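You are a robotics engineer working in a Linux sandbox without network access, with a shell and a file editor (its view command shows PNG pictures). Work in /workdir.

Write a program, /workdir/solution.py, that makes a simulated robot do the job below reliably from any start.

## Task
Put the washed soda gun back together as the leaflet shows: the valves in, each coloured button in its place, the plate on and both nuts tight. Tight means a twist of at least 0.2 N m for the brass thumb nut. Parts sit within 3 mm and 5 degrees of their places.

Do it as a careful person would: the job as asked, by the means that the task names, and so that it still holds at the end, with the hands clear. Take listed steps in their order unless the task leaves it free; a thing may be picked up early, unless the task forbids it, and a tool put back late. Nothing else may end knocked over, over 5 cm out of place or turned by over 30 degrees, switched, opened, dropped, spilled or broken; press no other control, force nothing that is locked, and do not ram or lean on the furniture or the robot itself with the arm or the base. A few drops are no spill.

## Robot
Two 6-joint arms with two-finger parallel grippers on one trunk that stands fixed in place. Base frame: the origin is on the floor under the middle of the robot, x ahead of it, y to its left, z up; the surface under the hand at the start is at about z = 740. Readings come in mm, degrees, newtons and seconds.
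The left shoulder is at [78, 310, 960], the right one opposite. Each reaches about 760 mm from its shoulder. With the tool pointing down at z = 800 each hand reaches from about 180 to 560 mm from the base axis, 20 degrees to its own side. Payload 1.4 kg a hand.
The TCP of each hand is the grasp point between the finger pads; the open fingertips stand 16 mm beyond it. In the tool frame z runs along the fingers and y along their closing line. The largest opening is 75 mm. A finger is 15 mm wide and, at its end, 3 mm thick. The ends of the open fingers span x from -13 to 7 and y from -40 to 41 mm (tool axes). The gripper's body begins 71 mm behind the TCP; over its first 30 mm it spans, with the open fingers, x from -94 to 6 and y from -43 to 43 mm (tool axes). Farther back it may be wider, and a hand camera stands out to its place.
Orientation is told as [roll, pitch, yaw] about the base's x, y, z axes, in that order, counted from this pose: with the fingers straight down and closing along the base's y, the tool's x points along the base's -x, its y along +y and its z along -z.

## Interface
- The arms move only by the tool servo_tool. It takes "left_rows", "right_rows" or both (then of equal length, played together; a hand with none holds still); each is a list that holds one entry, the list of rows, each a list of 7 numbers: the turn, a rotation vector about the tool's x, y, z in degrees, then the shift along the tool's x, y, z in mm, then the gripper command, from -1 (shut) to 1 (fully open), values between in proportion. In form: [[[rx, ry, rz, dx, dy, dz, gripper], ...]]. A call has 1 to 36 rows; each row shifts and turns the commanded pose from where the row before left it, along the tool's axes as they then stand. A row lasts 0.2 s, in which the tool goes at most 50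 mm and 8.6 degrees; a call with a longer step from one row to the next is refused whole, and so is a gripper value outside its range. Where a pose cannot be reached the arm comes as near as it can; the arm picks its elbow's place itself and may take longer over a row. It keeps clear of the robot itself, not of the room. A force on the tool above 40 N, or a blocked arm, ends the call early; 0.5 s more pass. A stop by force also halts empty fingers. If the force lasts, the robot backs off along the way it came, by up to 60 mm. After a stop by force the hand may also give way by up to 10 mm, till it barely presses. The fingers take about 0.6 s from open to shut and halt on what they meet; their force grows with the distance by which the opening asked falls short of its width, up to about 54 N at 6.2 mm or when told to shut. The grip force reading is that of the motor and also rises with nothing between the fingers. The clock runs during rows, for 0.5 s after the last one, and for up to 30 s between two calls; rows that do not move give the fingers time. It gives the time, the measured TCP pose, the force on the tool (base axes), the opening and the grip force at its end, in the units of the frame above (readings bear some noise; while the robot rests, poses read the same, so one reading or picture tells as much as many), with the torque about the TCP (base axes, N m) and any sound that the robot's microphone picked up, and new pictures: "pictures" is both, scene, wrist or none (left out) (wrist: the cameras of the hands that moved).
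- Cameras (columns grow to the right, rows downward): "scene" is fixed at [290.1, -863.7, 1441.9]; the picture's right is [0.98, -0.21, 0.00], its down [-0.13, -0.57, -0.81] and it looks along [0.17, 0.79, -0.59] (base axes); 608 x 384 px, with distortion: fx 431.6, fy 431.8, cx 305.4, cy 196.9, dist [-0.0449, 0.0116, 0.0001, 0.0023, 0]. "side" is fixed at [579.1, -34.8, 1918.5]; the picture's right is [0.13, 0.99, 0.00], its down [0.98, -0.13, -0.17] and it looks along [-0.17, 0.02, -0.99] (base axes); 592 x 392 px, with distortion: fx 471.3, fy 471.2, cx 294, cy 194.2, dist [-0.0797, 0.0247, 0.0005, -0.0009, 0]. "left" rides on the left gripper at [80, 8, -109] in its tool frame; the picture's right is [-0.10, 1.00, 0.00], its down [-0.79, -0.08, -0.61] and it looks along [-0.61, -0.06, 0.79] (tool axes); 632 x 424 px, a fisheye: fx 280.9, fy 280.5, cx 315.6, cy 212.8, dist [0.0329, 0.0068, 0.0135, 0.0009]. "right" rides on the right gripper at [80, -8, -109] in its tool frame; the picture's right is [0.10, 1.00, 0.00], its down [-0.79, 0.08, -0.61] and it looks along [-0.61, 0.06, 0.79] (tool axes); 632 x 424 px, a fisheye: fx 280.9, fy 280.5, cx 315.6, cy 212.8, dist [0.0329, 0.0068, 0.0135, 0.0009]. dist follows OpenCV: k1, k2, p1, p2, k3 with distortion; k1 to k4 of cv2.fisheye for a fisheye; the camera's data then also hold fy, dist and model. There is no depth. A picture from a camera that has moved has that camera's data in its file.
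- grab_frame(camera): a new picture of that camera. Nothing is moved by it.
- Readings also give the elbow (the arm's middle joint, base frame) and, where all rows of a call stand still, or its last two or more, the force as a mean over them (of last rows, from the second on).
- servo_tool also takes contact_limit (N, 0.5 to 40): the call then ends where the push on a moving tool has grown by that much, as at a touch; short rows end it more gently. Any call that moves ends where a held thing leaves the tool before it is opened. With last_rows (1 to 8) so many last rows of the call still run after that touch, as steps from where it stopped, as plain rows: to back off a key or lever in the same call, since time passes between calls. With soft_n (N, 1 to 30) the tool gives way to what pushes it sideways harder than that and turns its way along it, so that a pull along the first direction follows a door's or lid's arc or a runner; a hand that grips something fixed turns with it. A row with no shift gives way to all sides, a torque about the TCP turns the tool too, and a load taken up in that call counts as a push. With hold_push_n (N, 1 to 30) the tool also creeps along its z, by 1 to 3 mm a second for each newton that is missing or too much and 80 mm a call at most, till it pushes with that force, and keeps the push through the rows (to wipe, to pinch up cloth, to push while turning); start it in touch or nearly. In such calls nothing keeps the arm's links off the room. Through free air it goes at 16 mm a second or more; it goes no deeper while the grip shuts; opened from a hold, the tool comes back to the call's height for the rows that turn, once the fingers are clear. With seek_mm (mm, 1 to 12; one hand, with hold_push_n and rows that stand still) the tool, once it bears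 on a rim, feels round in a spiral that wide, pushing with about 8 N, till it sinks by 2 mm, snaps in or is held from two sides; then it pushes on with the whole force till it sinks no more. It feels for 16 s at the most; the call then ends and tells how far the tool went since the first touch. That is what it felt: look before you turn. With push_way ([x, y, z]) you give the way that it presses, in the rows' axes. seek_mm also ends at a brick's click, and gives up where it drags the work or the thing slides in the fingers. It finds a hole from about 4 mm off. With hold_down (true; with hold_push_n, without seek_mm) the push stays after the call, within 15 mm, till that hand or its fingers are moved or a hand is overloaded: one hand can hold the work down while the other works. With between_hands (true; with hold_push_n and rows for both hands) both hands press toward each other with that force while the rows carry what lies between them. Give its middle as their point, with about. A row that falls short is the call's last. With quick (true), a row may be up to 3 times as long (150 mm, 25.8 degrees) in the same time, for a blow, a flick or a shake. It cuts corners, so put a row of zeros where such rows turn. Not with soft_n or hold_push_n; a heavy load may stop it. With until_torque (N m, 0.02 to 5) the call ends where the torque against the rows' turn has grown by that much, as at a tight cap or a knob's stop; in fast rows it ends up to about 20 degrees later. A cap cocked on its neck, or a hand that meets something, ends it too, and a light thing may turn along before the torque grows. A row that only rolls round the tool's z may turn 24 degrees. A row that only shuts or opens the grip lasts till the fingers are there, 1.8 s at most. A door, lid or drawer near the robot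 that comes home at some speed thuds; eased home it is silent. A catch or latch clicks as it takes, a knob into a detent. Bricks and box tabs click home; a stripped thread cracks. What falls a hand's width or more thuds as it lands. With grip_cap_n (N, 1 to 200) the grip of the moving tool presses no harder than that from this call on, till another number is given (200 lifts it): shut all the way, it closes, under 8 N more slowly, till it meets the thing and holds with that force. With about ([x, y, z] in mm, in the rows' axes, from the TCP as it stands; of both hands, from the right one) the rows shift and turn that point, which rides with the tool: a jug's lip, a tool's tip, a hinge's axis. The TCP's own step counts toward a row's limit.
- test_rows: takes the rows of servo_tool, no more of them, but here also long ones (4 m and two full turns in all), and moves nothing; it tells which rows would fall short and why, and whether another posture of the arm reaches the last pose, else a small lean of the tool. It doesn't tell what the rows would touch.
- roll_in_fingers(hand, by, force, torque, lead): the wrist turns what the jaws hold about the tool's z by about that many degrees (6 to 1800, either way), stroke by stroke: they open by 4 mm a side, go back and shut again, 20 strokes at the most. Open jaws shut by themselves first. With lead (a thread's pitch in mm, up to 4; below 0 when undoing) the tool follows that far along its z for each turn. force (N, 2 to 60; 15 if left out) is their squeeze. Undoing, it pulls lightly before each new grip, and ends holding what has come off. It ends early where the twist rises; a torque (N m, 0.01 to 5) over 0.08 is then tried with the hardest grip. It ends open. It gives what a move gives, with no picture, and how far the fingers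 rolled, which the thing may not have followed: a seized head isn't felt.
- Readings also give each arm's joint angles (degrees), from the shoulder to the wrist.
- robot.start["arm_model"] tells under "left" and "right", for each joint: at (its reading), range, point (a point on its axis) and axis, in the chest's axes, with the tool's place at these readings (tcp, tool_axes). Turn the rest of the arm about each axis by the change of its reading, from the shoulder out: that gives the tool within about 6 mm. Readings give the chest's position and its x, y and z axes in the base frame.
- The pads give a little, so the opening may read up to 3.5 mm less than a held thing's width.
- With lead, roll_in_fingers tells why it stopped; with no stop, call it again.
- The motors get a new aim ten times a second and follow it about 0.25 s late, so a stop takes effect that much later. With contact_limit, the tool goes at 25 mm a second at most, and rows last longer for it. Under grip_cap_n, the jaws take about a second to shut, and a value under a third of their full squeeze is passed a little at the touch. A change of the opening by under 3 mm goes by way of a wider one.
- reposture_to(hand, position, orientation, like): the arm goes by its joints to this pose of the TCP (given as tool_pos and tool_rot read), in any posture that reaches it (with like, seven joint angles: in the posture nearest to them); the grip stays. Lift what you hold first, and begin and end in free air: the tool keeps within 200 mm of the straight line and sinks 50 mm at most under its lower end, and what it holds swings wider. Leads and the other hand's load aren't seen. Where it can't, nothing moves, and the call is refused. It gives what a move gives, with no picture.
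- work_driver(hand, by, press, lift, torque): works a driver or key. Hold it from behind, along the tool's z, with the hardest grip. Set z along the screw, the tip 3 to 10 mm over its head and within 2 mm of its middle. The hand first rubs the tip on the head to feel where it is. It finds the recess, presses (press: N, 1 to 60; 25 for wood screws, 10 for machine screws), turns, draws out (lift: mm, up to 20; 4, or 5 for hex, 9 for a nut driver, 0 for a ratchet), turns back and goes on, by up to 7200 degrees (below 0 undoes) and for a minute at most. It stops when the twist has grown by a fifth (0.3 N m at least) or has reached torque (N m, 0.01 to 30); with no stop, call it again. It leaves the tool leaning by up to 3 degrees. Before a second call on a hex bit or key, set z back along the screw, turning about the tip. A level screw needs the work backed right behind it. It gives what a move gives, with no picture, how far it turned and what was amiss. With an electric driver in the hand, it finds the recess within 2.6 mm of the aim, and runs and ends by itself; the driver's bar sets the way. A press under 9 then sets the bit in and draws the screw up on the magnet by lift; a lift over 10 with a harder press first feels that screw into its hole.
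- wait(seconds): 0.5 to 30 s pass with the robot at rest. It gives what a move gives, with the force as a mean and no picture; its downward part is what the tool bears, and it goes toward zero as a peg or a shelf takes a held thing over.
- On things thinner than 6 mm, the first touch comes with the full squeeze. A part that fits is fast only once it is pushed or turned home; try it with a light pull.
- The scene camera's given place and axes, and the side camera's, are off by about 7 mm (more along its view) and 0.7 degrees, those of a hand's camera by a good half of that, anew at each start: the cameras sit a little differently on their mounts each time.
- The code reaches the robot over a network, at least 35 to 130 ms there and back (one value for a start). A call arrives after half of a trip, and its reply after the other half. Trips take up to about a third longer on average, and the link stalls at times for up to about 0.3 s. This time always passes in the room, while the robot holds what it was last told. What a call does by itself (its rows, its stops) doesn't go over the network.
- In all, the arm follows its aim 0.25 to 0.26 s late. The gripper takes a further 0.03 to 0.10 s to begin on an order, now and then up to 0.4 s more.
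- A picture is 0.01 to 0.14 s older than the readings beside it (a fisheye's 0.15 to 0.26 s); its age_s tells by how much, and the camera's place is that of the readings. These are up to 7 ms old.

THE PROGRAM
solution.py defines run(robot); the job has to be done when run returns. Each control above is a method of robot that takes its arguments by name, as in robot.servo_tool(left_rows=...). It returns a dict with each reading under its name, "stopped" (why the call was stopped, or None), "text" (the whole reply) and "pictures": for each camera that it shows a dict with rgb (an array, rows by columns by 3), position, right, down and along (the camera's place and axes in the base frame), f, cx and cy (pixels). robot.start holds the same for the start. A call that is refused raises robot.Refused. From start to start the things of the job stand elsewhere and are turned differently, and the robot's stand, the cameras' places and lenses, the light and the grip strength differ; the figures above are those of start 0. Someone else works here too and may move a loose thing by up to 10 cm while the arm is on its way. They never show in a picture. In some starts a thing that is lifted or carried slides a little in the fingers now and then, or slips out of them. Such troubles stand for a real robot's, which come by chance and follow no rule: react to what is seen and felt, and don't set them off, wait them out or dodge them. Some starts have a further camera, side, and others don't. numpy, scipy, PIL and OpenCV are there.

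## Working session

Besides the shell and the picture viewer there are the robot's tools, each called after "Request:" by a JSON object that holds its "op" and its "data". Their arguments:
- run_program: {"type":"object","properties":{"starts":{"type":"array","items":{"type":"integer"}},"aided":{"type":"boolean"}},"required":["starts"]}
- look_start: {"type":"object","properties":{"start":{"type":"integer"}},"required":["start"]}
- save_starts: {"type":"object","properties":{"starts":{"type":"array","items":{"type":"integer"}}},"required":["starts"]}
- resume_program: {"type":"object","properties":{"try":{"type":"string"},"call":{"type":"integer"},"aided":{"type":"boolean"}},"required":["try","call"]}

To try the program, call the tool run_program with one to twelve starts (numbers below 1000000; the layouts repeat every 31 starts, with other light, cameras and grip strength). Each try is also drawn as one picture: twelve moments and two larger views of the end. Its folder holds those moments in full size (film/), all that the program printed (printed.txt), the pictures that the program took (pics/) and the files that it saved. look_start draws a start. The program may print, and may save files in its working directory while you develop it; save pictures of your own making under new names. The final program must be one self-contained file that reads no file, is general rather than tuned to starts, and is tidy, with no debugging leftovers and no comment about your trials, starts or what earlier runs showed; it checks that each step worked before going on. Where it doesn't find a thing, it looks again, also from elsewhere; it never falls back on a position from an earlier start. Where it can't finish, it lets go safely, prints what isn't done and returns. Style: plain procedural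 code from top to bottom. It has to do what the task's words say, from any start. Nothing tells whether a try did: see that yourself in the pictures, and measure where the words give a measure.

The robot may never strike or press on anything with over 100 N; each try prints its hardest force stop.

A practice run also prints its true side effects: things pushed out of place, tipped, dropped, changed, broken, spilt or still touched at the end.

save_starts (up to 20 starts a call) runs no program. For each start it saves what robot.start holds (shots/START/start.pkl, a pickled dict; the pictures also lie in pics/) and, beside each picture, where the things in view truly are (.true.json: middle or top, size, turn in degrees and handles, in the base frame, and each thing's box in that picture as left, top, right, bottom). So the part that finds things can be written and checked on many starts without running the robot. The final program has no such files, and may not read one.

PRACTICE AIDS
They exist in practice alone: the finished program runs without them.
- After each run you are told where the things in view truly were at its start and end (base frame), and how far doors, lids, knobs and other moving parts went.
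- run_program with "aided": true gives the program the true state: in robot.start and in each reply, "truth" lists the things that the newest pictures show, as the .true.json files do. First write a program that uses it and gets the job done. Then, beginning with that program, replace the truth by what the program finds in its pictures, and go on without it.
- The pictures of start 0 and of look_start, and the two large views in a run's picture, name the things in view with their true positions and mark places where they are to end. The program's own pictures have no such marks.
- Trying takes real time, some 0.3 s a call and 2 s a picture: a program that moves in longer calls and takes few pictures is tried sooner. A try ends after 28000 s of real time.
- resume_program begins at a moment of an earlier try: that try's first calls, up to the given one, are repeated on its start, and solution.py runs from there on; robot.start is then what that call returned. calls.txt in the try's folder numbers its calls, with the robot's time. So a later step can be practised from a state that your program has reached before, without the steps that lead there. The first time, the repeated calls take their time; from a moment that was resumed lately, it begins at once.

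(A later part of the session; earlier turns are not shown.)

Request:
{"op": "run_program", "data": {"starts": [0,6,7,9,10,12,19,23,24,25,30,3], "aided": true}}

```text
start 0: the program ran to its end; ended at 2076 s after 900 calls; force stops 0; side effects: none; picture: runs/026_start0/film.png
truly, at the start (base frame, mm): soda gun body middle [488.0, 63.0, 805.0], turned -90.0 degrees; gun valve middle [257.0, 177.0, 753.0], turned 56.0 degrees; blue gun button middle [401.0, 66.0, 758.0], turned 94.0 degrees; gun valve middle [578.0, 234.0, 753.0], turned -150.0 degrees; brown gun button middle [314.0, -205.0, 758.0], turned 45.0 degrees; gun valve middle [555.0, 91.0, 763.0], turned -11.0 degrees; yellow gun button middle [557.0, -229.0, 758.0], turned 128.0 degrees; gun valve middle [573.0, 410.0, 745.0], turned -5.0 degrees; green gun button middle [300.0, -24.0, 758.0], turned 55.0 degrees; gun valve middle [363.0, 10.0, 763.0], turned 171.0 degrees; red gun button middle [284.0, -67.0, 758.0], turned 156.0 degrees; gun valve middle [559.0, 185.0, 763.0], turned 4.0 degrees; orange gun button middle [492.0, -308.0, 748.0], turned 2.0 degrees; button plate middle [353.0, 216.0, 761.0], turned -90.0 degrees; brass thumb nut middle [444.0, 219.0, 761.0], turned -23.0 degrees; brass thumb nut middle [373.0, -156.0, 761.0], turned -133.0 degrees
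truly, at the end (base frame, mm): soda gun body middle [418.0, 3.0, 805.0], turned -112.0 degrees; gun valve middle [452.0, 49.0, 834.0], turned 84.0 degrees; blue gun button middle [452.0, 49.0, 847.0], turned 98.0 degrees; gun valve middle [426.0, 60.0, 834.0], turned -157.0 degrees; brown gun button middle [441.0, 23.0, 847.0], turned 64.0 degrees; gun valve middle [415.0, 33.0, 834.0], turned -6.0 degrees; yellow gun button middle [430.0, -3.0, 847.0], turned 136.0 degrees; gun valve middle [405.0, 8.0, 834.0], turned -108.0 degrees; green gun button middle [427.0, 60.0, 847.0], turned 59.0 degrees; red gun button middle [416.0, 33.0, 847.0], turned -115.0 degrees; gun valve middle [431.0, -3.0, 834.0], turned -36.0 degrees; orange gun button middle [405.0, 8.0, 847.0], turned 53.0 degrees; button plate middle [428.0, 28.0, 844.0], turned -112.0 degrees; brass thumb nut middle [429.0, 213.0, 761.0], turned -135.0 degrees; brass thumb nut middle [451.0, 82.0, 857.0], turned -127.0 degrees; blue parts board middle [422.0, 65.0, 754.0], turned -90.0 degrees
valve 6: a valve is not as it was
blue button: a button is not as it was
plate: the plate does not go on
nut 2: the fingers did not shut on the thing as they should
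nut 2: the fingers did not shut on the thing as they should
nut 2: a nut is not as it was
not done: nut 2, tightening nut 2

start 6: the program ran to its end; ended at 525 s after 205 calls; force stops 1, the hardest at 40 N; side effects: none; picture: runs/026_start6/film.png
truly, at the start (base frame, mm): soda gun body middle [590.0, -19.0, 804.0], turned -174.0 degrees; gun valve middle [637.0, 344.0, 753.0], turned 95.0 degrees; blue gun button middle [554.0, -348.0, 748.0], turned -142.0 degrees; gun valve middle [510.0, 228.0, 763.0], turned 56.0 degrees; brown gun button middle [576.0, -127.0, 758.0], turned 10.0 degrees; gun valve middle [630.0, 311.0, 763.0], turned 115.0 degrees; yellow gun button middle [416.0, -118.0, 758.0], turned 130.0 degrees; gun valve middle [612.0, 99.0, 763.0], turned -152.0 degrees; green gun button middle [542.0, -188.0, 758.0], turned -35.0 degrees; gun valve middle [683.0, 254.0, 753.0], turned -90.0 degrees; red gun button middle [387.0, -222.0, 758.0], turned 109.0 degrees; gun valve middle [391.0, 253.0, 763.0], turned 164.0 degrees; orange gun button middle [504.0, -132.0, 758.0], turned 115.0 degrees; button plate middle [443.0, 157.0, 761.0], turned -90.0 degrees; brass thumb nut middle [454.0, -232.0, 761.0], turned -132.0 degrees; brass thumb nut middle [387.0, -72.0, 761.0], turned -98.0 degrees
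truly, at the end (base frame, mm): soda gun body middle [421.0, -28.0, 805.0], turned 147.0 degrees; gun valve middle [451.0, -31.0, 834.0], turned 45.0 degrees; blue gun button middle [554.0, -348.0, 748.0], turned -142.0 degrees; gun valve middle [436.0, -54.0, 834.0], turned 12.0 degrees; brown gun button middle [445.0, -125.0, 758.0], turned 5.0 degrees; gun valve middle [413.0, -39.0, 834.0], turned 65.0 degrees; yellow gun button middle [287.0, -102.0, 758.0], turned 126.0 degrees; gun valve middle [475.0, -47.0, 834.0], turned -177.0 degrees; green gun button middle [406.0, -183.0, 758.0], turned -40.0 degrees; gun valve middle [683.0, 254.0, 753.0], turned -90.0 degrees; red gun button middle [250.0, -203.0, 758.0], turned 105.0 degrees; gun valve middle [459.0, -70.0, 834.0], turned 163.0 degrees; orange gun button middle [373.0, -124.0, 758.0], turned 111.0 degrees; button plate middle [340.0, 170.0, 761.0], turned -96.0 degrees; brass thumb nut middle [315.0, -219.0, 761.0], turned -136.0 degrees; brass thumb nut middle [375.0, 304.0, 761.0], turned -62.0 degrees
valve 6: a valve is not as it was
valve 6: stopped in row 9 (left hand): the force on the tool passed its limit at 40 N (the readings are from after the stop); the commanded pose is now the measured one
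valve 6: a valve is not as it was
not done: valve 6, blue button, brown button, yellow button, green button, red button, orange button, plate, nut 1, tightening nut 1, nut 2, tightening nut 2

start 7: the program ran to its end; ended at 1931 s after 775 calls; force stops 0; side effects: none; picture: runs/026_start7/film.png
truly, at the start (base frame, mm): soda gun body middle [602.0, 35.0, 803.0], turned 5.0 degrees; blue gun button middle [437.0, -266.0, 758.0], turned -54.0 degrees; gun valve middle [370.0, 270.0, 763.0], turned 164.0 degrees; brown gun button middle [522.0, -74.0, 758.0], turned -49.0 degrees; gun valve middle [497.0, 160.0, 763.0], turned -138.0 degrees; yellow gun button middle [322.0, -249.0, 758.0], turned -138.0 degrees; gun valve middle [450.0, 249.0, 763.0], turned 76.0 degrees; green gun button middle [406.0, -101.0, 758.0], turned 60.0 degrees; gun valve middle [370.0, 50.0, 763.0], turned -81.0 degrees; red gun button middle [443.0, -225.0, 758.0], turned -43.0 degrees; gun valve middle [495.0, 121.0, 763.0], turned 125.0 degrees; orange gun button middle [323.0, -163.0, 758.0], turned -84.0 degrees; button plate middle [389.0, 156.0, 761.0], turned -91.0 degrees; brass thumb nut middle [635.0, -70.0, 751.0], turned 120.0 degrees; brass thumb nut middle [396.0, -215.0, 761.0], turned -66.0 degrees; door lever middle [89.0, 672.0, 1021.0], turned to -0.0 degrees (shut 0.0, open 40.0)
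truly, at the end (base frame, mm): soda gun body middle [455.0, 23.0, 805.0], turned 15.0 degrees; gun valve middle [460.0, 9.0, 834.0], turned -54.0 degrees; blue gun button middle [398.0, 22.0, 847.0], turned -15.0 degrees; gun valve middle [425.0, 29.0, 834.0], turned 130.0 degrees; brown gun button middle [425.0, 29.0, 847.0], turned -26.0 degrees; yellow gun button middle [452.0, 37.0, 847.0], turned -89.0 degrees; green gun button middle [405.0, -6.0, 847.0], turned 81.0 degrees; red gun button middle [433.0, 1.0, 847.0], turned -24.0 degrees; orange gun button middle [442.0, 22.0, 847.0], turned -142.0 degrees; button plate middle [351.0, 163.0, 761.0], turned -94.0 degrees; brass thumb nut middle [635.0, -70.0, 751.0], turned 120.0 degrees; brass thumb nut middle [342.0, -212.0, 761.0], turned -67.0 degrees; door lever middle [89.0, 672.0, 1021.0], turned to -0.0 degrees (shut 0.0, open 40.0)
truly, parts that move: door lever turns from 0 (shut) to 40 (open) degrees: -0 at the start, -0 to -0 on the way, -0 at the end
yellow button: the button is not in sight
plate: the plate does not go on
plate: the plate does not go on
plate: the plate does not go on
while clearing the hands: the plate is not where it was
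not done: plate, nut 1, tightening nut 1, nut 2, tightening nut 2

start 9: the program ran to its end; ended at 1005 s after 344 calls; force stops 0; side effects: none; picture: runs/026_start9/film.png
truly, at the start (base frame, mm): soda gun body middle [515.0, 158.0, 804.0], turned -174.0 degrees; gun valve middle [288.0, 63.0, 763.0], turned 48.0 degrees; blue gun button middle [442.0, -85.0, 758.0], turned -73.0 degrees; gun valve middle [524.0, 387.0, 753.0], turned 79.0 degrees; brown gun button middle [424.0, 61.0, 758.0], turned -158.0 degrees; gun valve middle [340.0, -63.0, 763.0], turned 115.0 degrees; yellow gun button middle [246.0, -45.0, 758.0], turned 60.0 degrees; gun valve middle [350.0, 113.0, 763.0], turned 100.0 degrees; green gun button middle [299.0, 18.0, 758.0], turned 110.0 degrees; gun valve middle [381.0, 358.0, 763.0], turned 71.0 degrees; red gun button middle [506.0, -133.0, 758.0], turned -52.0 degrees; gun valve middle [484.0, -49.0, 763.0], turned 171.0 degrees; orange gun button middle [228.0, 86.0, 758.0], turned 112.0 degrees; button plate middle [300.0, 205.0, 761.0], turned -90.0 degrees; brass thumb nut middle [517.0, 42.0, 761.0], turned 104.0 degrees; brass thumb nut middle [294.0, -267.0, 761.0], turned 55.0 degrees
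truly, at the end (base frame, mm): soda gun body middle [444.0, 81.0, 804.0], turned -180.0 degrees; gun valve middle [281.0, 74.0, 756.0], turned 33.0 degrees; blue gun button middle [442.0, -86.0, 758.0], turned -73.0 degrees; gun valve middle [524.0, 387.0, 753.0], turned 79.0 degrees; brown gun button middle [542.0, -36.0, 748.0], turned -119.0 degrees; gun valve middle [362.0, 357.0, 763.0], turned -172.0 degrees; yellow gun button middle [246.0, -46.0, 758.0], turned 60.0 degrees; gun valve middle [450.0, -199.0, 756.0], turned 113.0 degrees; green gun button middle [299.0, 17.0, 758.0], turned 110.0 degrees; gun valve middle [499.0, 67.0, 833.0], turned 18.0 degrees; red gun button middle [506.0, -134.0, 758.0], turned -52.0 degrees; gun valve middle [484.0, -50.0, 763.0], turned 171.0 degrees; orange gun button middle [228.0, 85.0, 758.0], turned 112.0 degrees; button plate middle [301.0, 204.0, 761.0], turned -90.0 degrees; brass thumb nut middle [377.0, -157.0, 762.0], turned 41.0 degrees; brass thumb nut middle [294.0, -268.0, 761.0], turned 54.0 degrees
valve 1: the fingers did not shut on the thing as they should
valve 1: a button is not as it was
valve 2: a valve is not as it was
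valve 2: a valve is not as it was
valve 2: the valve does not go on
not done: valve 2, valve 3, valve 4, valve 5, valve 6, blue button, brown button, yellow button, green button, red button, orange button, plate, nut 1, tightening nut 1, nut 2, tightening nut 2

start 10: the program ran to its end; ended at 1464 s after 733 calls; force stops 0; side effects: none; picture: runs/026_start10/film.png
truly, at the start (base frame, mm): soda gun body middle [576.0, 64.0, 804.0], turned -12.0 degrees; gun valve middle [607.0, 247.0, 763.0], turned -172.0 degrees; blue gun button middle [403.0, 76.0, 758.0], turned 57.0 degrees; gun valve middle [335.0, 91.0, 763.0], turned 13.0 degrees; brown gun button middle [610.0, -65.0, 758.0], turned 31.0 degrees; gun valve middle [363.0, 9.0, 763.0], turned -43.0 degrees; yellow gun button middle [384.0, -243.0, 758.0], turned 72.0 degrees; gun valve middle [416.0, 22.0, 763.0], turned 100.0 degrees; green gun button middle [488.0, -336.0, 748.0], turned 25.0 degrees; gun valve middle [644.0, 323.0, 753.0], turned -35.0 degrees; red gun button middle [504.0, -80.0, 758.0], turned -114.0 degrees; gun valve middle [313.0, 160.0, 753.0], turned 44.0 degrees; orange gun button middle [613.0, -234.0, 758.0], turned 76.0 degrees; button plate middle [400.0, 205.0, 761.0], turned -90.0 degrees; brass thumb nut middle [450.0, -321.0, 751.0], turned 127.0 degrees; brass thumb nut middle [507.0, -168.0, 761.0], turned 17.0 degrees
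truly, at the end (base frame, mm): soda gun body middle [465.0, 13.0, 805.0], turned 16.0 degrees; gun valve middle [442.0, -7.0, 834.0], turned 154.0 degrees; blue gun button middle [408.0, 12.0, 847.0], turned 27.0 degrees; gun valve middle [435.0, 20.0, 834.0], turned 16.0 degrees; brown gun button middle [435.0, 20.0, 847.0], turned 56.0 degrees; gun valve middle [416.0, -15.0, 834.0], turned -64.0 degrees; yellow gun button middle [461.0, 28.0, 847.0], turned 97.0 degrees; green gun button middle [415.0, -15.0, 847.0], turned 61.0 degrees; gun valve middle [469.0, 0.0, 834.0], turned -63.0 degrees; red gun button middle [442.0, -8.0, 847.0], turned -106.0 degrees; gun valve middle [408.0, 12.0, 834.0], turned 34.0 degrees; orange gun button middle [470.0, -1.0, 847.0], turned 101.0 degrees; button plate middle [438.0, 6.0, 844.0], turned 15.0 degrees; brass thumb nut middle [495.0, 22.0, 857.0], turned 74.0 degrees; brass thumb nut middle [383.0, -10.0, 857.0], turned 18.0 degrees; blue parts board middle [470.0, 54.0, 754.0], turned -90.0 degrees
done

start 12: the program ran to its end; ended at 1724 s after 819 calls; force stops 0; side effects: none; picture: runs/026_start12/film.png
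truly, at the start (base frame, mm): soda gun body middle [588.0, 7.0, 802.0], turned 20.0 degrees; gun valve middle [568.0, 175.0, 763.0], turned -1.0 degrees; blue gun button middle [390.0, -197.0, 758.0], turned 127.0 degrees; gun valve middle [491.0, 369.0, 753.0], turned -135.0 degrees; brown gun button middle [255.0, -79.0, 748.0], turned -52.0 degrees; gun valve middle [343.0, 280.0, 763.0], turned -21.0 degrees; yellow gun button middle [410.0, -44.0, 758.0], turned -165.0 degrees; gun valve middle [278.0, 110.0, 763.0], turned -54.0 degrees; green gun button middle [338.0, -251.0, 758.0], turned -27.0 degrees; gun valve middle [385.0, 1.0, 763.0], turned 153.0 degrees; red gun button middle [416.0, 41.0, 758.0], turned -50.0 degrees; gun valve middle [601.0, 260.0, 753.0], turned 160.0 degrees; orange gun button middle [432.0, -138.0, 758.0], turned 153.0 degrees; button plate middle [350.0, 155.0, 761.0], turned -90.0 degrees; brass thumb nut middle [282.0, -238.0, 761.0], turned -45.0 degrees; brass thumb nut middle [393.0, -370.0, 751.0], turned -125.0 degrees
truly, at the end (base frame, mm): soda gun body middle [466.0, 24.0, 805.0], turned -7.0 degrees; blue gun button middle [413.0, 45.0, 847.0], turned 145.0 degrees; brown gun button middle [441.0, 42.0, 847.0], turned -31.0 degrees; yellow gun button middle [467.0, 38.0, 847.0], turned -164.0 degrees; green gun button middle [409.0, 18.0, 847.0], turned 15.0 degrees; red gun button middle [437.0, 14.0, 847.0], turned -40.0 degrees; orange gun button middle [465.0, 9.0, 847.0], turned 168.0 degrees; button plate middle [438.0, 28.0, 844.0], turned -7.0 degrees; brass thumb nut middle [381.0, 35.0, 857.0], turned -75.0 degrees; brass thumb nut middle [496.0, 20.0, 857.0], turned -103.0 degrees; soda gun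 leaflet middle [703.0, -344.0, 873.0], turned -93.0 degrees
truly, parts that move: door lever turns from 0 (shut) to 40 (open) degrees: -0 at the start, -0 to -0 on the way, -0 at the end
brown button: left hand out of reach, approached as far as the arm can
plate: the plate sits badly in the fingers
done

start 19: the program ran to its end; ended at 567 s after 178 calls; force stops 0; side effects: none; picture: runs/026_start19/film.png
truly, at the start (base frame, mm): soda gun body middle [628.0, 30.0, 803.0], turned -1.0 degrees; gun valve middle [446.0, 22.0, 763.0], turned -138.0 degrees; blue gun button middle [335.0, -53.0, 758.0], turned 40.0 degrees; gun valve middle [521.0, 113.0, 763.0], turned 65.0 degrees; brown gun button middle [641.0, -96.0, 748.0], turned -40.0 degrees; gun valve middle [584.0, 352.0, 753.0], turned -117.0 degrees; yellow gun button middle [429.0, -315.0, 758.0], turned 144.0 degrees; gun valve middle [594.0, 269.0, 763.0], turned 2.0 degrees; green gun button middle [406.0, -107.0, 758.0], turned 10.0 degrees; gun valve middle [491.0, 363.0, 753.0], turned -132.0 degrees; red gun button middle [641.0, -48.0, 748.0], turned -129.0 degrees; gun valve middle [373.0, 64.0, 763.0], turned -70.0 degrees; orange gun button middle [432.0, -173.0, 758.0], turned -43.0 degrees; button plate middle [400.0, 155.0, 761.0], turned -90.0 degrees; brass thumb nut middle [388.0, -226.0, 761.0], turned 64.0 degrees; brass thumb nut middle [588.0, -336.0, 751.0], turned 170.0 degrees
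truly, at the end (base frame, mm): soda gun body middle [581.0, 68.0, 804.0], turned -23.0 degrees; blue gun button middle [335.0, -53.0, 758.0], turned 40.0 degrees; gun valve middle [490.0, -240.0, 763.0], turned 40.0 degrees; brown gun button middle [641.0, -96.0, 748.0], turned -40.0 degrees; gun valve middle [584.0, 352.0, 753.0], turned -117.0 degrees; yellow gun button middle [429.0, -315.0, 758.0], turned 144.0 degrees; gun valve middle [594.0, 269.0, 763.0], turned 2.0 degrees; green gun button middle [495.0, -378.0, 748.0], turned -49.0 degrees; red gun button middle [630.0, -71.0, 748.0], turned -64.0 degrees; gun valve middle [373.0, 64.0, 763.0], turned -70.0 degrees; orange gun button middle [476.0, -280.0, 758.0], turned -64.0 degrees; button plate middle [400.0, 155.0, 761.0], turned -90.0 degrees; brass thumb nut middle [388.0, -226.0, 761.0], turned 64.0 degrees; brass thumb nut middle [588.0, -336.0, 751.0], turned 170.0 degrees
truly, parts that move: door lever turns from 0 (shut) to 40 (open) degrees: -0 at the start, -0 to -0 on the way, -0 at the end
valve 1: a button is not as it was
valve 1: stopped in row 14 (left hand): the arm was blocked; the commanded pose is now the measured one
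valve 1: the fingers did not shut on the thing as they should
not done: valve 1, valve 2, valve 3, valve 4, valve 5, valve 6, blue button, brown button, yellow button, green button, red button, orange button, plate, nut 1, tightening nut 1, nut 2, tightening nut 2

start 23: the program ran to its end; ended at 1184 s after 484 calls; force stops 0; side effects: none; picture: runs/026_start23/film.png
truly, at the start (base frame, mm): soda gun body middle [523.0, 85.0, 803.0], turned 134.0 degrees; gun valve middle [539.0, 233.0, 753.0], turned -105.0 degrees; blue gun button middle [353.0, -183.0, 758.0], turned -176.0 degrees; gun valve middle [414.0, 421.0, 753.0], turned -16.0 degrees; brown gun button middle [411.0, -292.0, 748.0], turned -5.0 degrees; gun valve middle [247.0, 82.0, 763.0], turned -169.0 degrees; yellow gun button middle [367.0, 57.0, 758.0], turned -11.0 degrees; gun valve middle [355.0, 400.0, 753.0], turned 36.0 degrees; green gun button middle [363.0, -324.0, 748.0], turned -82.0 degrees; gun valve middle [508.0, 236.0, 763.0], turned 24.0 degrees; red gun button middle [324.0, -231.0, 758.0], turned -140.0 degrees; gun valve middle [543.0, 372.0, 753.0], turned 175.0 degrees; orange gun button middle [200.0, 135.0, 748.0], turned -118.0 degrees; button plate middle [300.0, 205.0, 761.0], turned -90.0 degrees; brass thumb nut middle [472.0, -126.0, 761.0], turned 38.0 degrees; brass thumb nut middle [509.0, -249.0, 761.0], turned -98.0 degrees
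truly, at the end (base frame, mm): soda gun body middle [448.0, 24.0, 805.0], turned 86.0 degrees; blue gun button middle [430.0, -31.0, 847.0], turned -163.0 degrees; gun valve middle [435.0, 26.0, 834.0], turned -68.0 degrees; brown gun button middle [433.0, -3.0, 847.0], turned -34.0 degrees; gun valve middle [430.0, -31.0, 834.0], turned 162.0 degrees; yellow gun button middle [435.0, 26.0, 847.0], turned 86.0 degrees; gun valve middle [432.0, -3.0, 834.0], turned -26.0 degrees; green gun button middle [458.0, -33.0, 847.0], turned -21.0 degrees; red gun button middle [460.0, -4.0, 847.0], turned -117.0 degrees; orange gun button middle [462.0, 24.0, 847.0], turned -11.0 degrees; button plate middle [300.0, 205.0, 761.0], turned -90.0 degrees; brass thumb nut middle [436.0, -213.0, 761.0], turned 38.0 degrees; brass thumb nut middle [509.0, -249.0, 761.0], turned -98.0 degrees; soda gun leaflet middle [657.0, -297.0, 873.0], turned -91.0 degrees; blue parts board middle [370.0, 55.0, 754.0], turned -90.0 degrees
valve 1: the valve does not go on
yellow button: the fingers did not shut on the thing as they should
plate: the plate is not where it was
plate: the plate is not where it was
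plate: the plate is not where it was
not done: plate, nut 1, tightening nut 1, nut 2, tightening nut 2

start 24: the program ran to its end; ended at 973 s after 378 calls; force stops 0; side effects: none; picture: runs/026_start24/film.png
truly, at the start (base frame, mm): soda gun body middle [621.0, -6.0, 803.0], turned -4.0 degrees; gun valve middle [582.0, 295.0, 763.0], turned 147.0 degrees; blue gun button middle [370.0, -170.0, 758.0], turned 126.0 degrees; gun valve middle [442.0, 346.0, 763.0], turned 3.0 degrees; brown gun button middle [308.0, -157.0, 748.0], turned -131.0 degrees; gun valve middle [608.0, -89.0, 763.0], turned 161.0 degrees; yellow gun button middle [474.0, -293.0, 749.0], turned -3.0 degrees; gun valve middle [649.0, 350.0, 753.0], turned -24.0 degrees; green gun button middle [450.0, -125.0, 758.0], turned 93.0 degrees; gun valve middle [354.0, 50.0, 763.0], turned -110.0 degrees; red gun button middle [571.0, -113.0, 758.0], turned 63.0 degrees; gun valve middle [633.0, 88.0, 753.0], turned 13.0 degrees; orange gun button middle [325.0, -64.0, 758.0], turned 113.0 degrees; button plate middle [400.0, 205.0, 761.0], turned -90.0 degrees; brass thumb nut middle [439.0, 96.0, 761.0], turned 62.0 degrees; brass thumb nut middle [429.0, 27.0, 761.0], turned -144.0 degrees
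truly, at the end (base frame, mm): soda gun body middle [453.0, -11.0, 805.0], turned 8.0 degrees; gun valve middle [451.0, 2.0, 834.0], turned 107.0 degrees; blue gun button middle [395.0, -5.0, 847.0], turned 135.0 degrees; brown gun button middle [423.0, -2.0, 847.0], turned 25.0 degrees; gun valve middle [400.0, -33.0, 834.0], turned 172.0 degrees; yellow gun button middle [355.0, -227.0, 758.0], turned 94.0 degrees; gun valve middle [428.0, -29.0, 834.0], turned -68.0 degrees; green gun button middle [425.0, -116.0, 758.0], turned 90.0 degrees; gun valve middle [423.0, -1.0, 834.0], turned -115.0 degrees; red gun button middle [547.0, -110.0, 758.0], turned 61.0 degrees; gun valve middle [456.0, -25.0, 834.0], turned -5.0 degrees; orange gun button middle [303.0, -50.0, 758.0], turned 111.0 degrees; button plate middle [390.0, 216.0, 761.0], turned -93.0 degrees; brass thumb nut middle [424.0, 105.0, 761.0], turned 60.0 degrees; brass thumb nut middle [455.0, -198.0, 761.0], turned -175.0 degrees; door lever middle [89.0, 722.0, 1021.0], turned to -0.0 degrees (shut 0.0, open 40.0)
truly, parts that move: door lever turns from 0 (shut) to 40 (open) degrees: -0 at the start, -0 to -0 on the way, -0 at the end
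brown button: a button is out of reach
yellow button: a button is not as it was
yellow button: a button is not as it was
yellow button: the button does not go on
not done: yellow button, green button, red button, orange button, plate, nut 1, tightening nut 1, nut 2, tightening nut 2

start 25: the program ran to its end; ended at 1437 s after 686 calls; force stops 0; side effects: none; picture: runs/026_start25/film.png
truly, at the start (base frame, mm): soda gun body middle [645.0, 13.0, 804.0], turned -27.0 degrees; gun valve middle [406.0, 256.0, 763.0], turned 122.0 degrees; blue gun button middle [585.0, -338.0, 748.0], turned 20.0 degrees; gun valve middle [372.0, 174.0, 763.0], turned 112.0 degrees; brown gun button middle [509.0, -136.0, 758.0], turned -82.0 degrees; gun valve middle [660.0, 154.0, 763.0], turned 128.0 degrees; yellow gun button middle [520.0, -380.0, 748.0], turned 20.0 degrees; gun valve middle [521.0, 223.0, 763.0], turned 36.0 degrees; green gun button middle [643.0, -369.0, 748.0], turned -130.0 degrees; gun valve middle [609.0, 339.0, 752.0], turned 28.0 degrees; red gun button middle [471.0, -16.0, 758.0], turned 0.0 degrees; gun valve middle [685.0, 206.0, 753.0], turned 39.0 degrees; orange gun button middle [392.0, 28.0, 758.0], turned 58.0 degrees; button plate middle [450.0, 155.0, 761.0], turned -90.0 degrees; brass thumb nut middle [361.0, -152.0, 751.0], turned 143.0 degrees; brass thumb nut middle [439.0, -273.0, 761.0], turned 170.0 degrees
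truly, at the end (base frame, mm): soda gun body middle [461.0, -31.0, 804.0], turned -3.0 degrees; blue gun button middle [405.0, -14.0, 846.0], turned 115.0 degrees; brown gun button middle [433.0, -15.0, 846.0], turned -63.0 degrees; yellow gun button middle [462.0, -16.0, 846.0], turned 60.0 degrees; green gun button middle [404.0, -42.0, 846.0], turned -77.0 degrees; red gun button middle [432.0, -43.0, 846.0], turned -7.0 degrees; orange gun button middle [460.0, -45.0, 846.0], turned 33.0 degrees; button plate middle [433.0, -29.0, 843.0], turned -3.0 degrees; brass thumb nut middle [375.0, -26.0, 855.0], turned 137.0 degrees; brass thumb nut middle [491.0, -32.0, 857.0], turned 166.0 degrees; door lever middle [139.0, 672.0, 1021.0], turned to -0.0 degrees (shut 0.0, open 40.0)
truly, parts that move: door lever turns from 0 (shut) to 40 (open) degrees: -0 at the start, -0 to -0 on the way, -0 at the end
done

start 30: the program ran to its end; ended at 620 s after 221 calls; force stops 0; side effects: none; picture: runs/026_start30/film.png
truly, at the start (base frame, mm): soda gun body middle [573.0, -36.0, 804.0], turned 167.0 degrees; gun valve middle [594.0, 318.0, 763.0], turned 136.0 degrees; blue gun button middle [429.0, -226.0, 758.0], turned -138.0 degrees; gun valve middle [409.0, 14.0, 763.0], turned 135.0 degrees; brown gun button middle [309.0, -131.0, 748.0], turned 167.0 degrees; gun valve middle [444.0, 292.0, 763.0], turned 92.0 degrees; yellow gun button middle [352.0, -229.0, 758.0], turned 112.0 degrees; gun valve middle [513.0, 88.0, 763.0], turned -125.0 degrees; green gun button middle [322.0, -85.0, 758.0], turned 10.0 degrees; gun valve middle [450.0, 73.0, 763.0], turned 142.0 degrees; red gun button middle [487.0, -142.0,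 758.0], turned -9.0 degrees; gun valve middle [516.0, 325.0, 763.0], turned -87.0 degrees; orange gun button middle [385.0, -42.0, 758.0], turned -35.0 degrees; button plate middle [400.0, 155.0, 761.0], turned -90.0 degrees; brass thumb nut middle [632.0, 84.0, 751.0], turned -103.0 degrees; brass thumb nut middle [528.0, -279.0, 761.0], turned -6.0 degrees
truly, at the end (base frame, mm): soda gun body middle [417.0, -18.0, 805.0], turned 152.0 degrees; gun valve middle [567.0, 298.0, 763.0], turned 130.0 degrees; blue gun button middle [346.0, -226.0, 758.0], turned -144.0 degrees; gun valve middle [460.0, -56.0, 834.0], turned 121.0 degrees; brown gun button middle [364.0, -282.0, 758.0], turned 154.0 degrees; gun valve middle [435.0, -43.0, 834.0], turned 43.0 degrees; yellow gun button middle [269.0, -221.0, 758.0], turned 107.0 degrees; gun valve middle [461.0, 78.0, 763.0], turned -131.0 degrees; green gun button middle [407.0, -225.0, 758.0], turned -18.0 degrees; gun valve middle [397.0, 70.0, 763.0], turned 136.0 degrees; red gun button middle [412.0, -148.0, 758.0], turned -15.0 degrees; gun valve middle [491.0, 313.0, 763.0], turned -93.0 degrees; orange gun button middle [300.0, -274.0, 758.0], turned -74.0 degrees; button plate middle [357.0, 157.0, 761.0], turned -96.0 degrees; brass thumb nut middle [632.0, 84.0, 751.0], turned -103.0 degrees; brass thumb nut middle [439.0, -288.0, 761.0], turned -11.0 degrees
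valve 1: stopped in row 3 (right hand): the held thing left the tool; the commanded pose is now the measured one
valve 3: a valve is not as it was
valve 3: a valve is not as it was
valve 3: a valve is not as it was
not done: valve 3, valve 4, valve 5, valve 6, blue button, brown button, yellow button, green button, red button, orange button, plate, nut 1, tightening nut 1, nut 2, tightening nut 2

start 3: the program ran to its end; ended at 671 s after 165 calls; force stops 0; side effects: sg yellow on the floor; picture: runs/026_start3/film.png
truly, at the start (base frame, mm): soda gun body middle [585.0, 53.0, 805.0], turned -90.0 degrees; gun valve middle [658.0, 397.0, 753.0], turned 82.0 degrees; blue gun button middle [596.0, -327.0, 748.0], turned 78.0 degrees; gun valve middle [405.0, 112.0, 763.0], turned 16.0 degrees; brown gun button middle [411.0, -54.0, 758.0], turned 137.0 degrees; gun valve middle [694.0, 98.0, 753.0], turned -158.0 degrees; yellow gun button middle [371.0, 37.0, 758.0], turned -174.0 degrees; gun valve middle [481.0, 47.0, 763.0], turned 97.0 degrees; green gun button middle [434.0, -165.0, 758.0], turned -39.0 degrees; gun valve middle [515.0, 138.0, 763.0], turned -122.0 degrees; red gun button middle [335.0, -162.0, 748.0], turned -75.0 degrees; gun valve middle [534.0, 212.0, 763.0], turned 91.0 degrees; orange gun button middle [619.0, -302.0, 749.0], turned -4.0 degrees; button plate middle [450.0, 205.0, 761.0], turned -90.0 degrees; brass thumb nut middle [542.0, -335.0, 751.0], turned -83.0 degrees; brass thumb nut middle [481.0, -161.0, 761.0], turned -69.0 degrees
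truly, at the end (base frame, mm): soda gun body middle [585.0, 53.0, 805.0], turned -90.0 degrees; blue gun button middle [596.0, -327.0, 748.0], turned 78.0 degrees; gun valve middle [405.0, 112.0, 763.0], turned 16.0 degrees; brown gun button middle [377.0, 24.0, 758.0], turned -118.0 degrees; gun valve middle [694.0, 98.0, 753.0], turned -158.0 degrees; yellow gun button middle [275.0, 63.0, 8.0], turned 16.0 degrees; gun valve middle [481.0, 47.0, 763.0], turned 97.0 degrees; green gun button middle [443.0, 357.0, 758.0], turned 9.0 degrees; gun valve middle [515.0, 138.0, 763.0], turned -122.0 degrees; red gun button middle [392.0, -301.0, 748.0], turned 135.0 degrees; gun valve middle [534.0, 212.0, 763.0], turned 91.0 degrees; orange gun button middle [619.0, -302.0, 749.0], turned -4.0 degrees; button plate middle [450.0, 205.0, 761.0], turned -90.0 degrees; brass thumb nut middle [542.0, -335.0, 751.0], turned -83.0 degrees; brass thumb nut middle [475.0, -157.0, 761.0], turned -21.0 degrees; door lever middle [139.0, 722.0, 1021.0], turned to -0.0 degrees (shut 0.0, open 40.0)
truly, parts that move: door lever turns from 0 (shut) to 40 (open) degrees: -0 at the start, -0 to -0 on the way, -0 at the end
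valve 1: a button is not as it was
valve 1: the fingers did not shut on the thing as they should
valve 1: the fingers did not shut on the thing as they should
not done: valve 1, valve 2, valve 3, valve 4, valve 5, valve 6, blue button, brown button, yellow button, green button, red button, orange button, plate, nut 1, tightening nut 1, nut 2, tightening nut 2
```

```bash
cd /workdir; ls; wc -l src/*.py; cat build.sh
```

```text
__pycache__
build.sh
dev
lg
lst.py
mont.py
pics
runs
shots
solution.py
src
start0
v
  230 src/a_geometry.py
  303 src/b_vision.py
  218 src/c_parts.py
  197 src/d_motion.py
  253 src/e_plan.py
  635 src/f_steps.py
 1836 total
#!/bin/bash
# build.sh [final | extra dev files...]
cd /workdir
if [ "$1" = final ]; then cat src/[a-f]_*.py | grep -v '#DEV$' > solution.py
else cat src/[a-f]_*.py dev/hook.py "$@" > solution.py; fi
python -c "import ast;ast.parse(open('solution.py').read())" && wc -l solution.py
```

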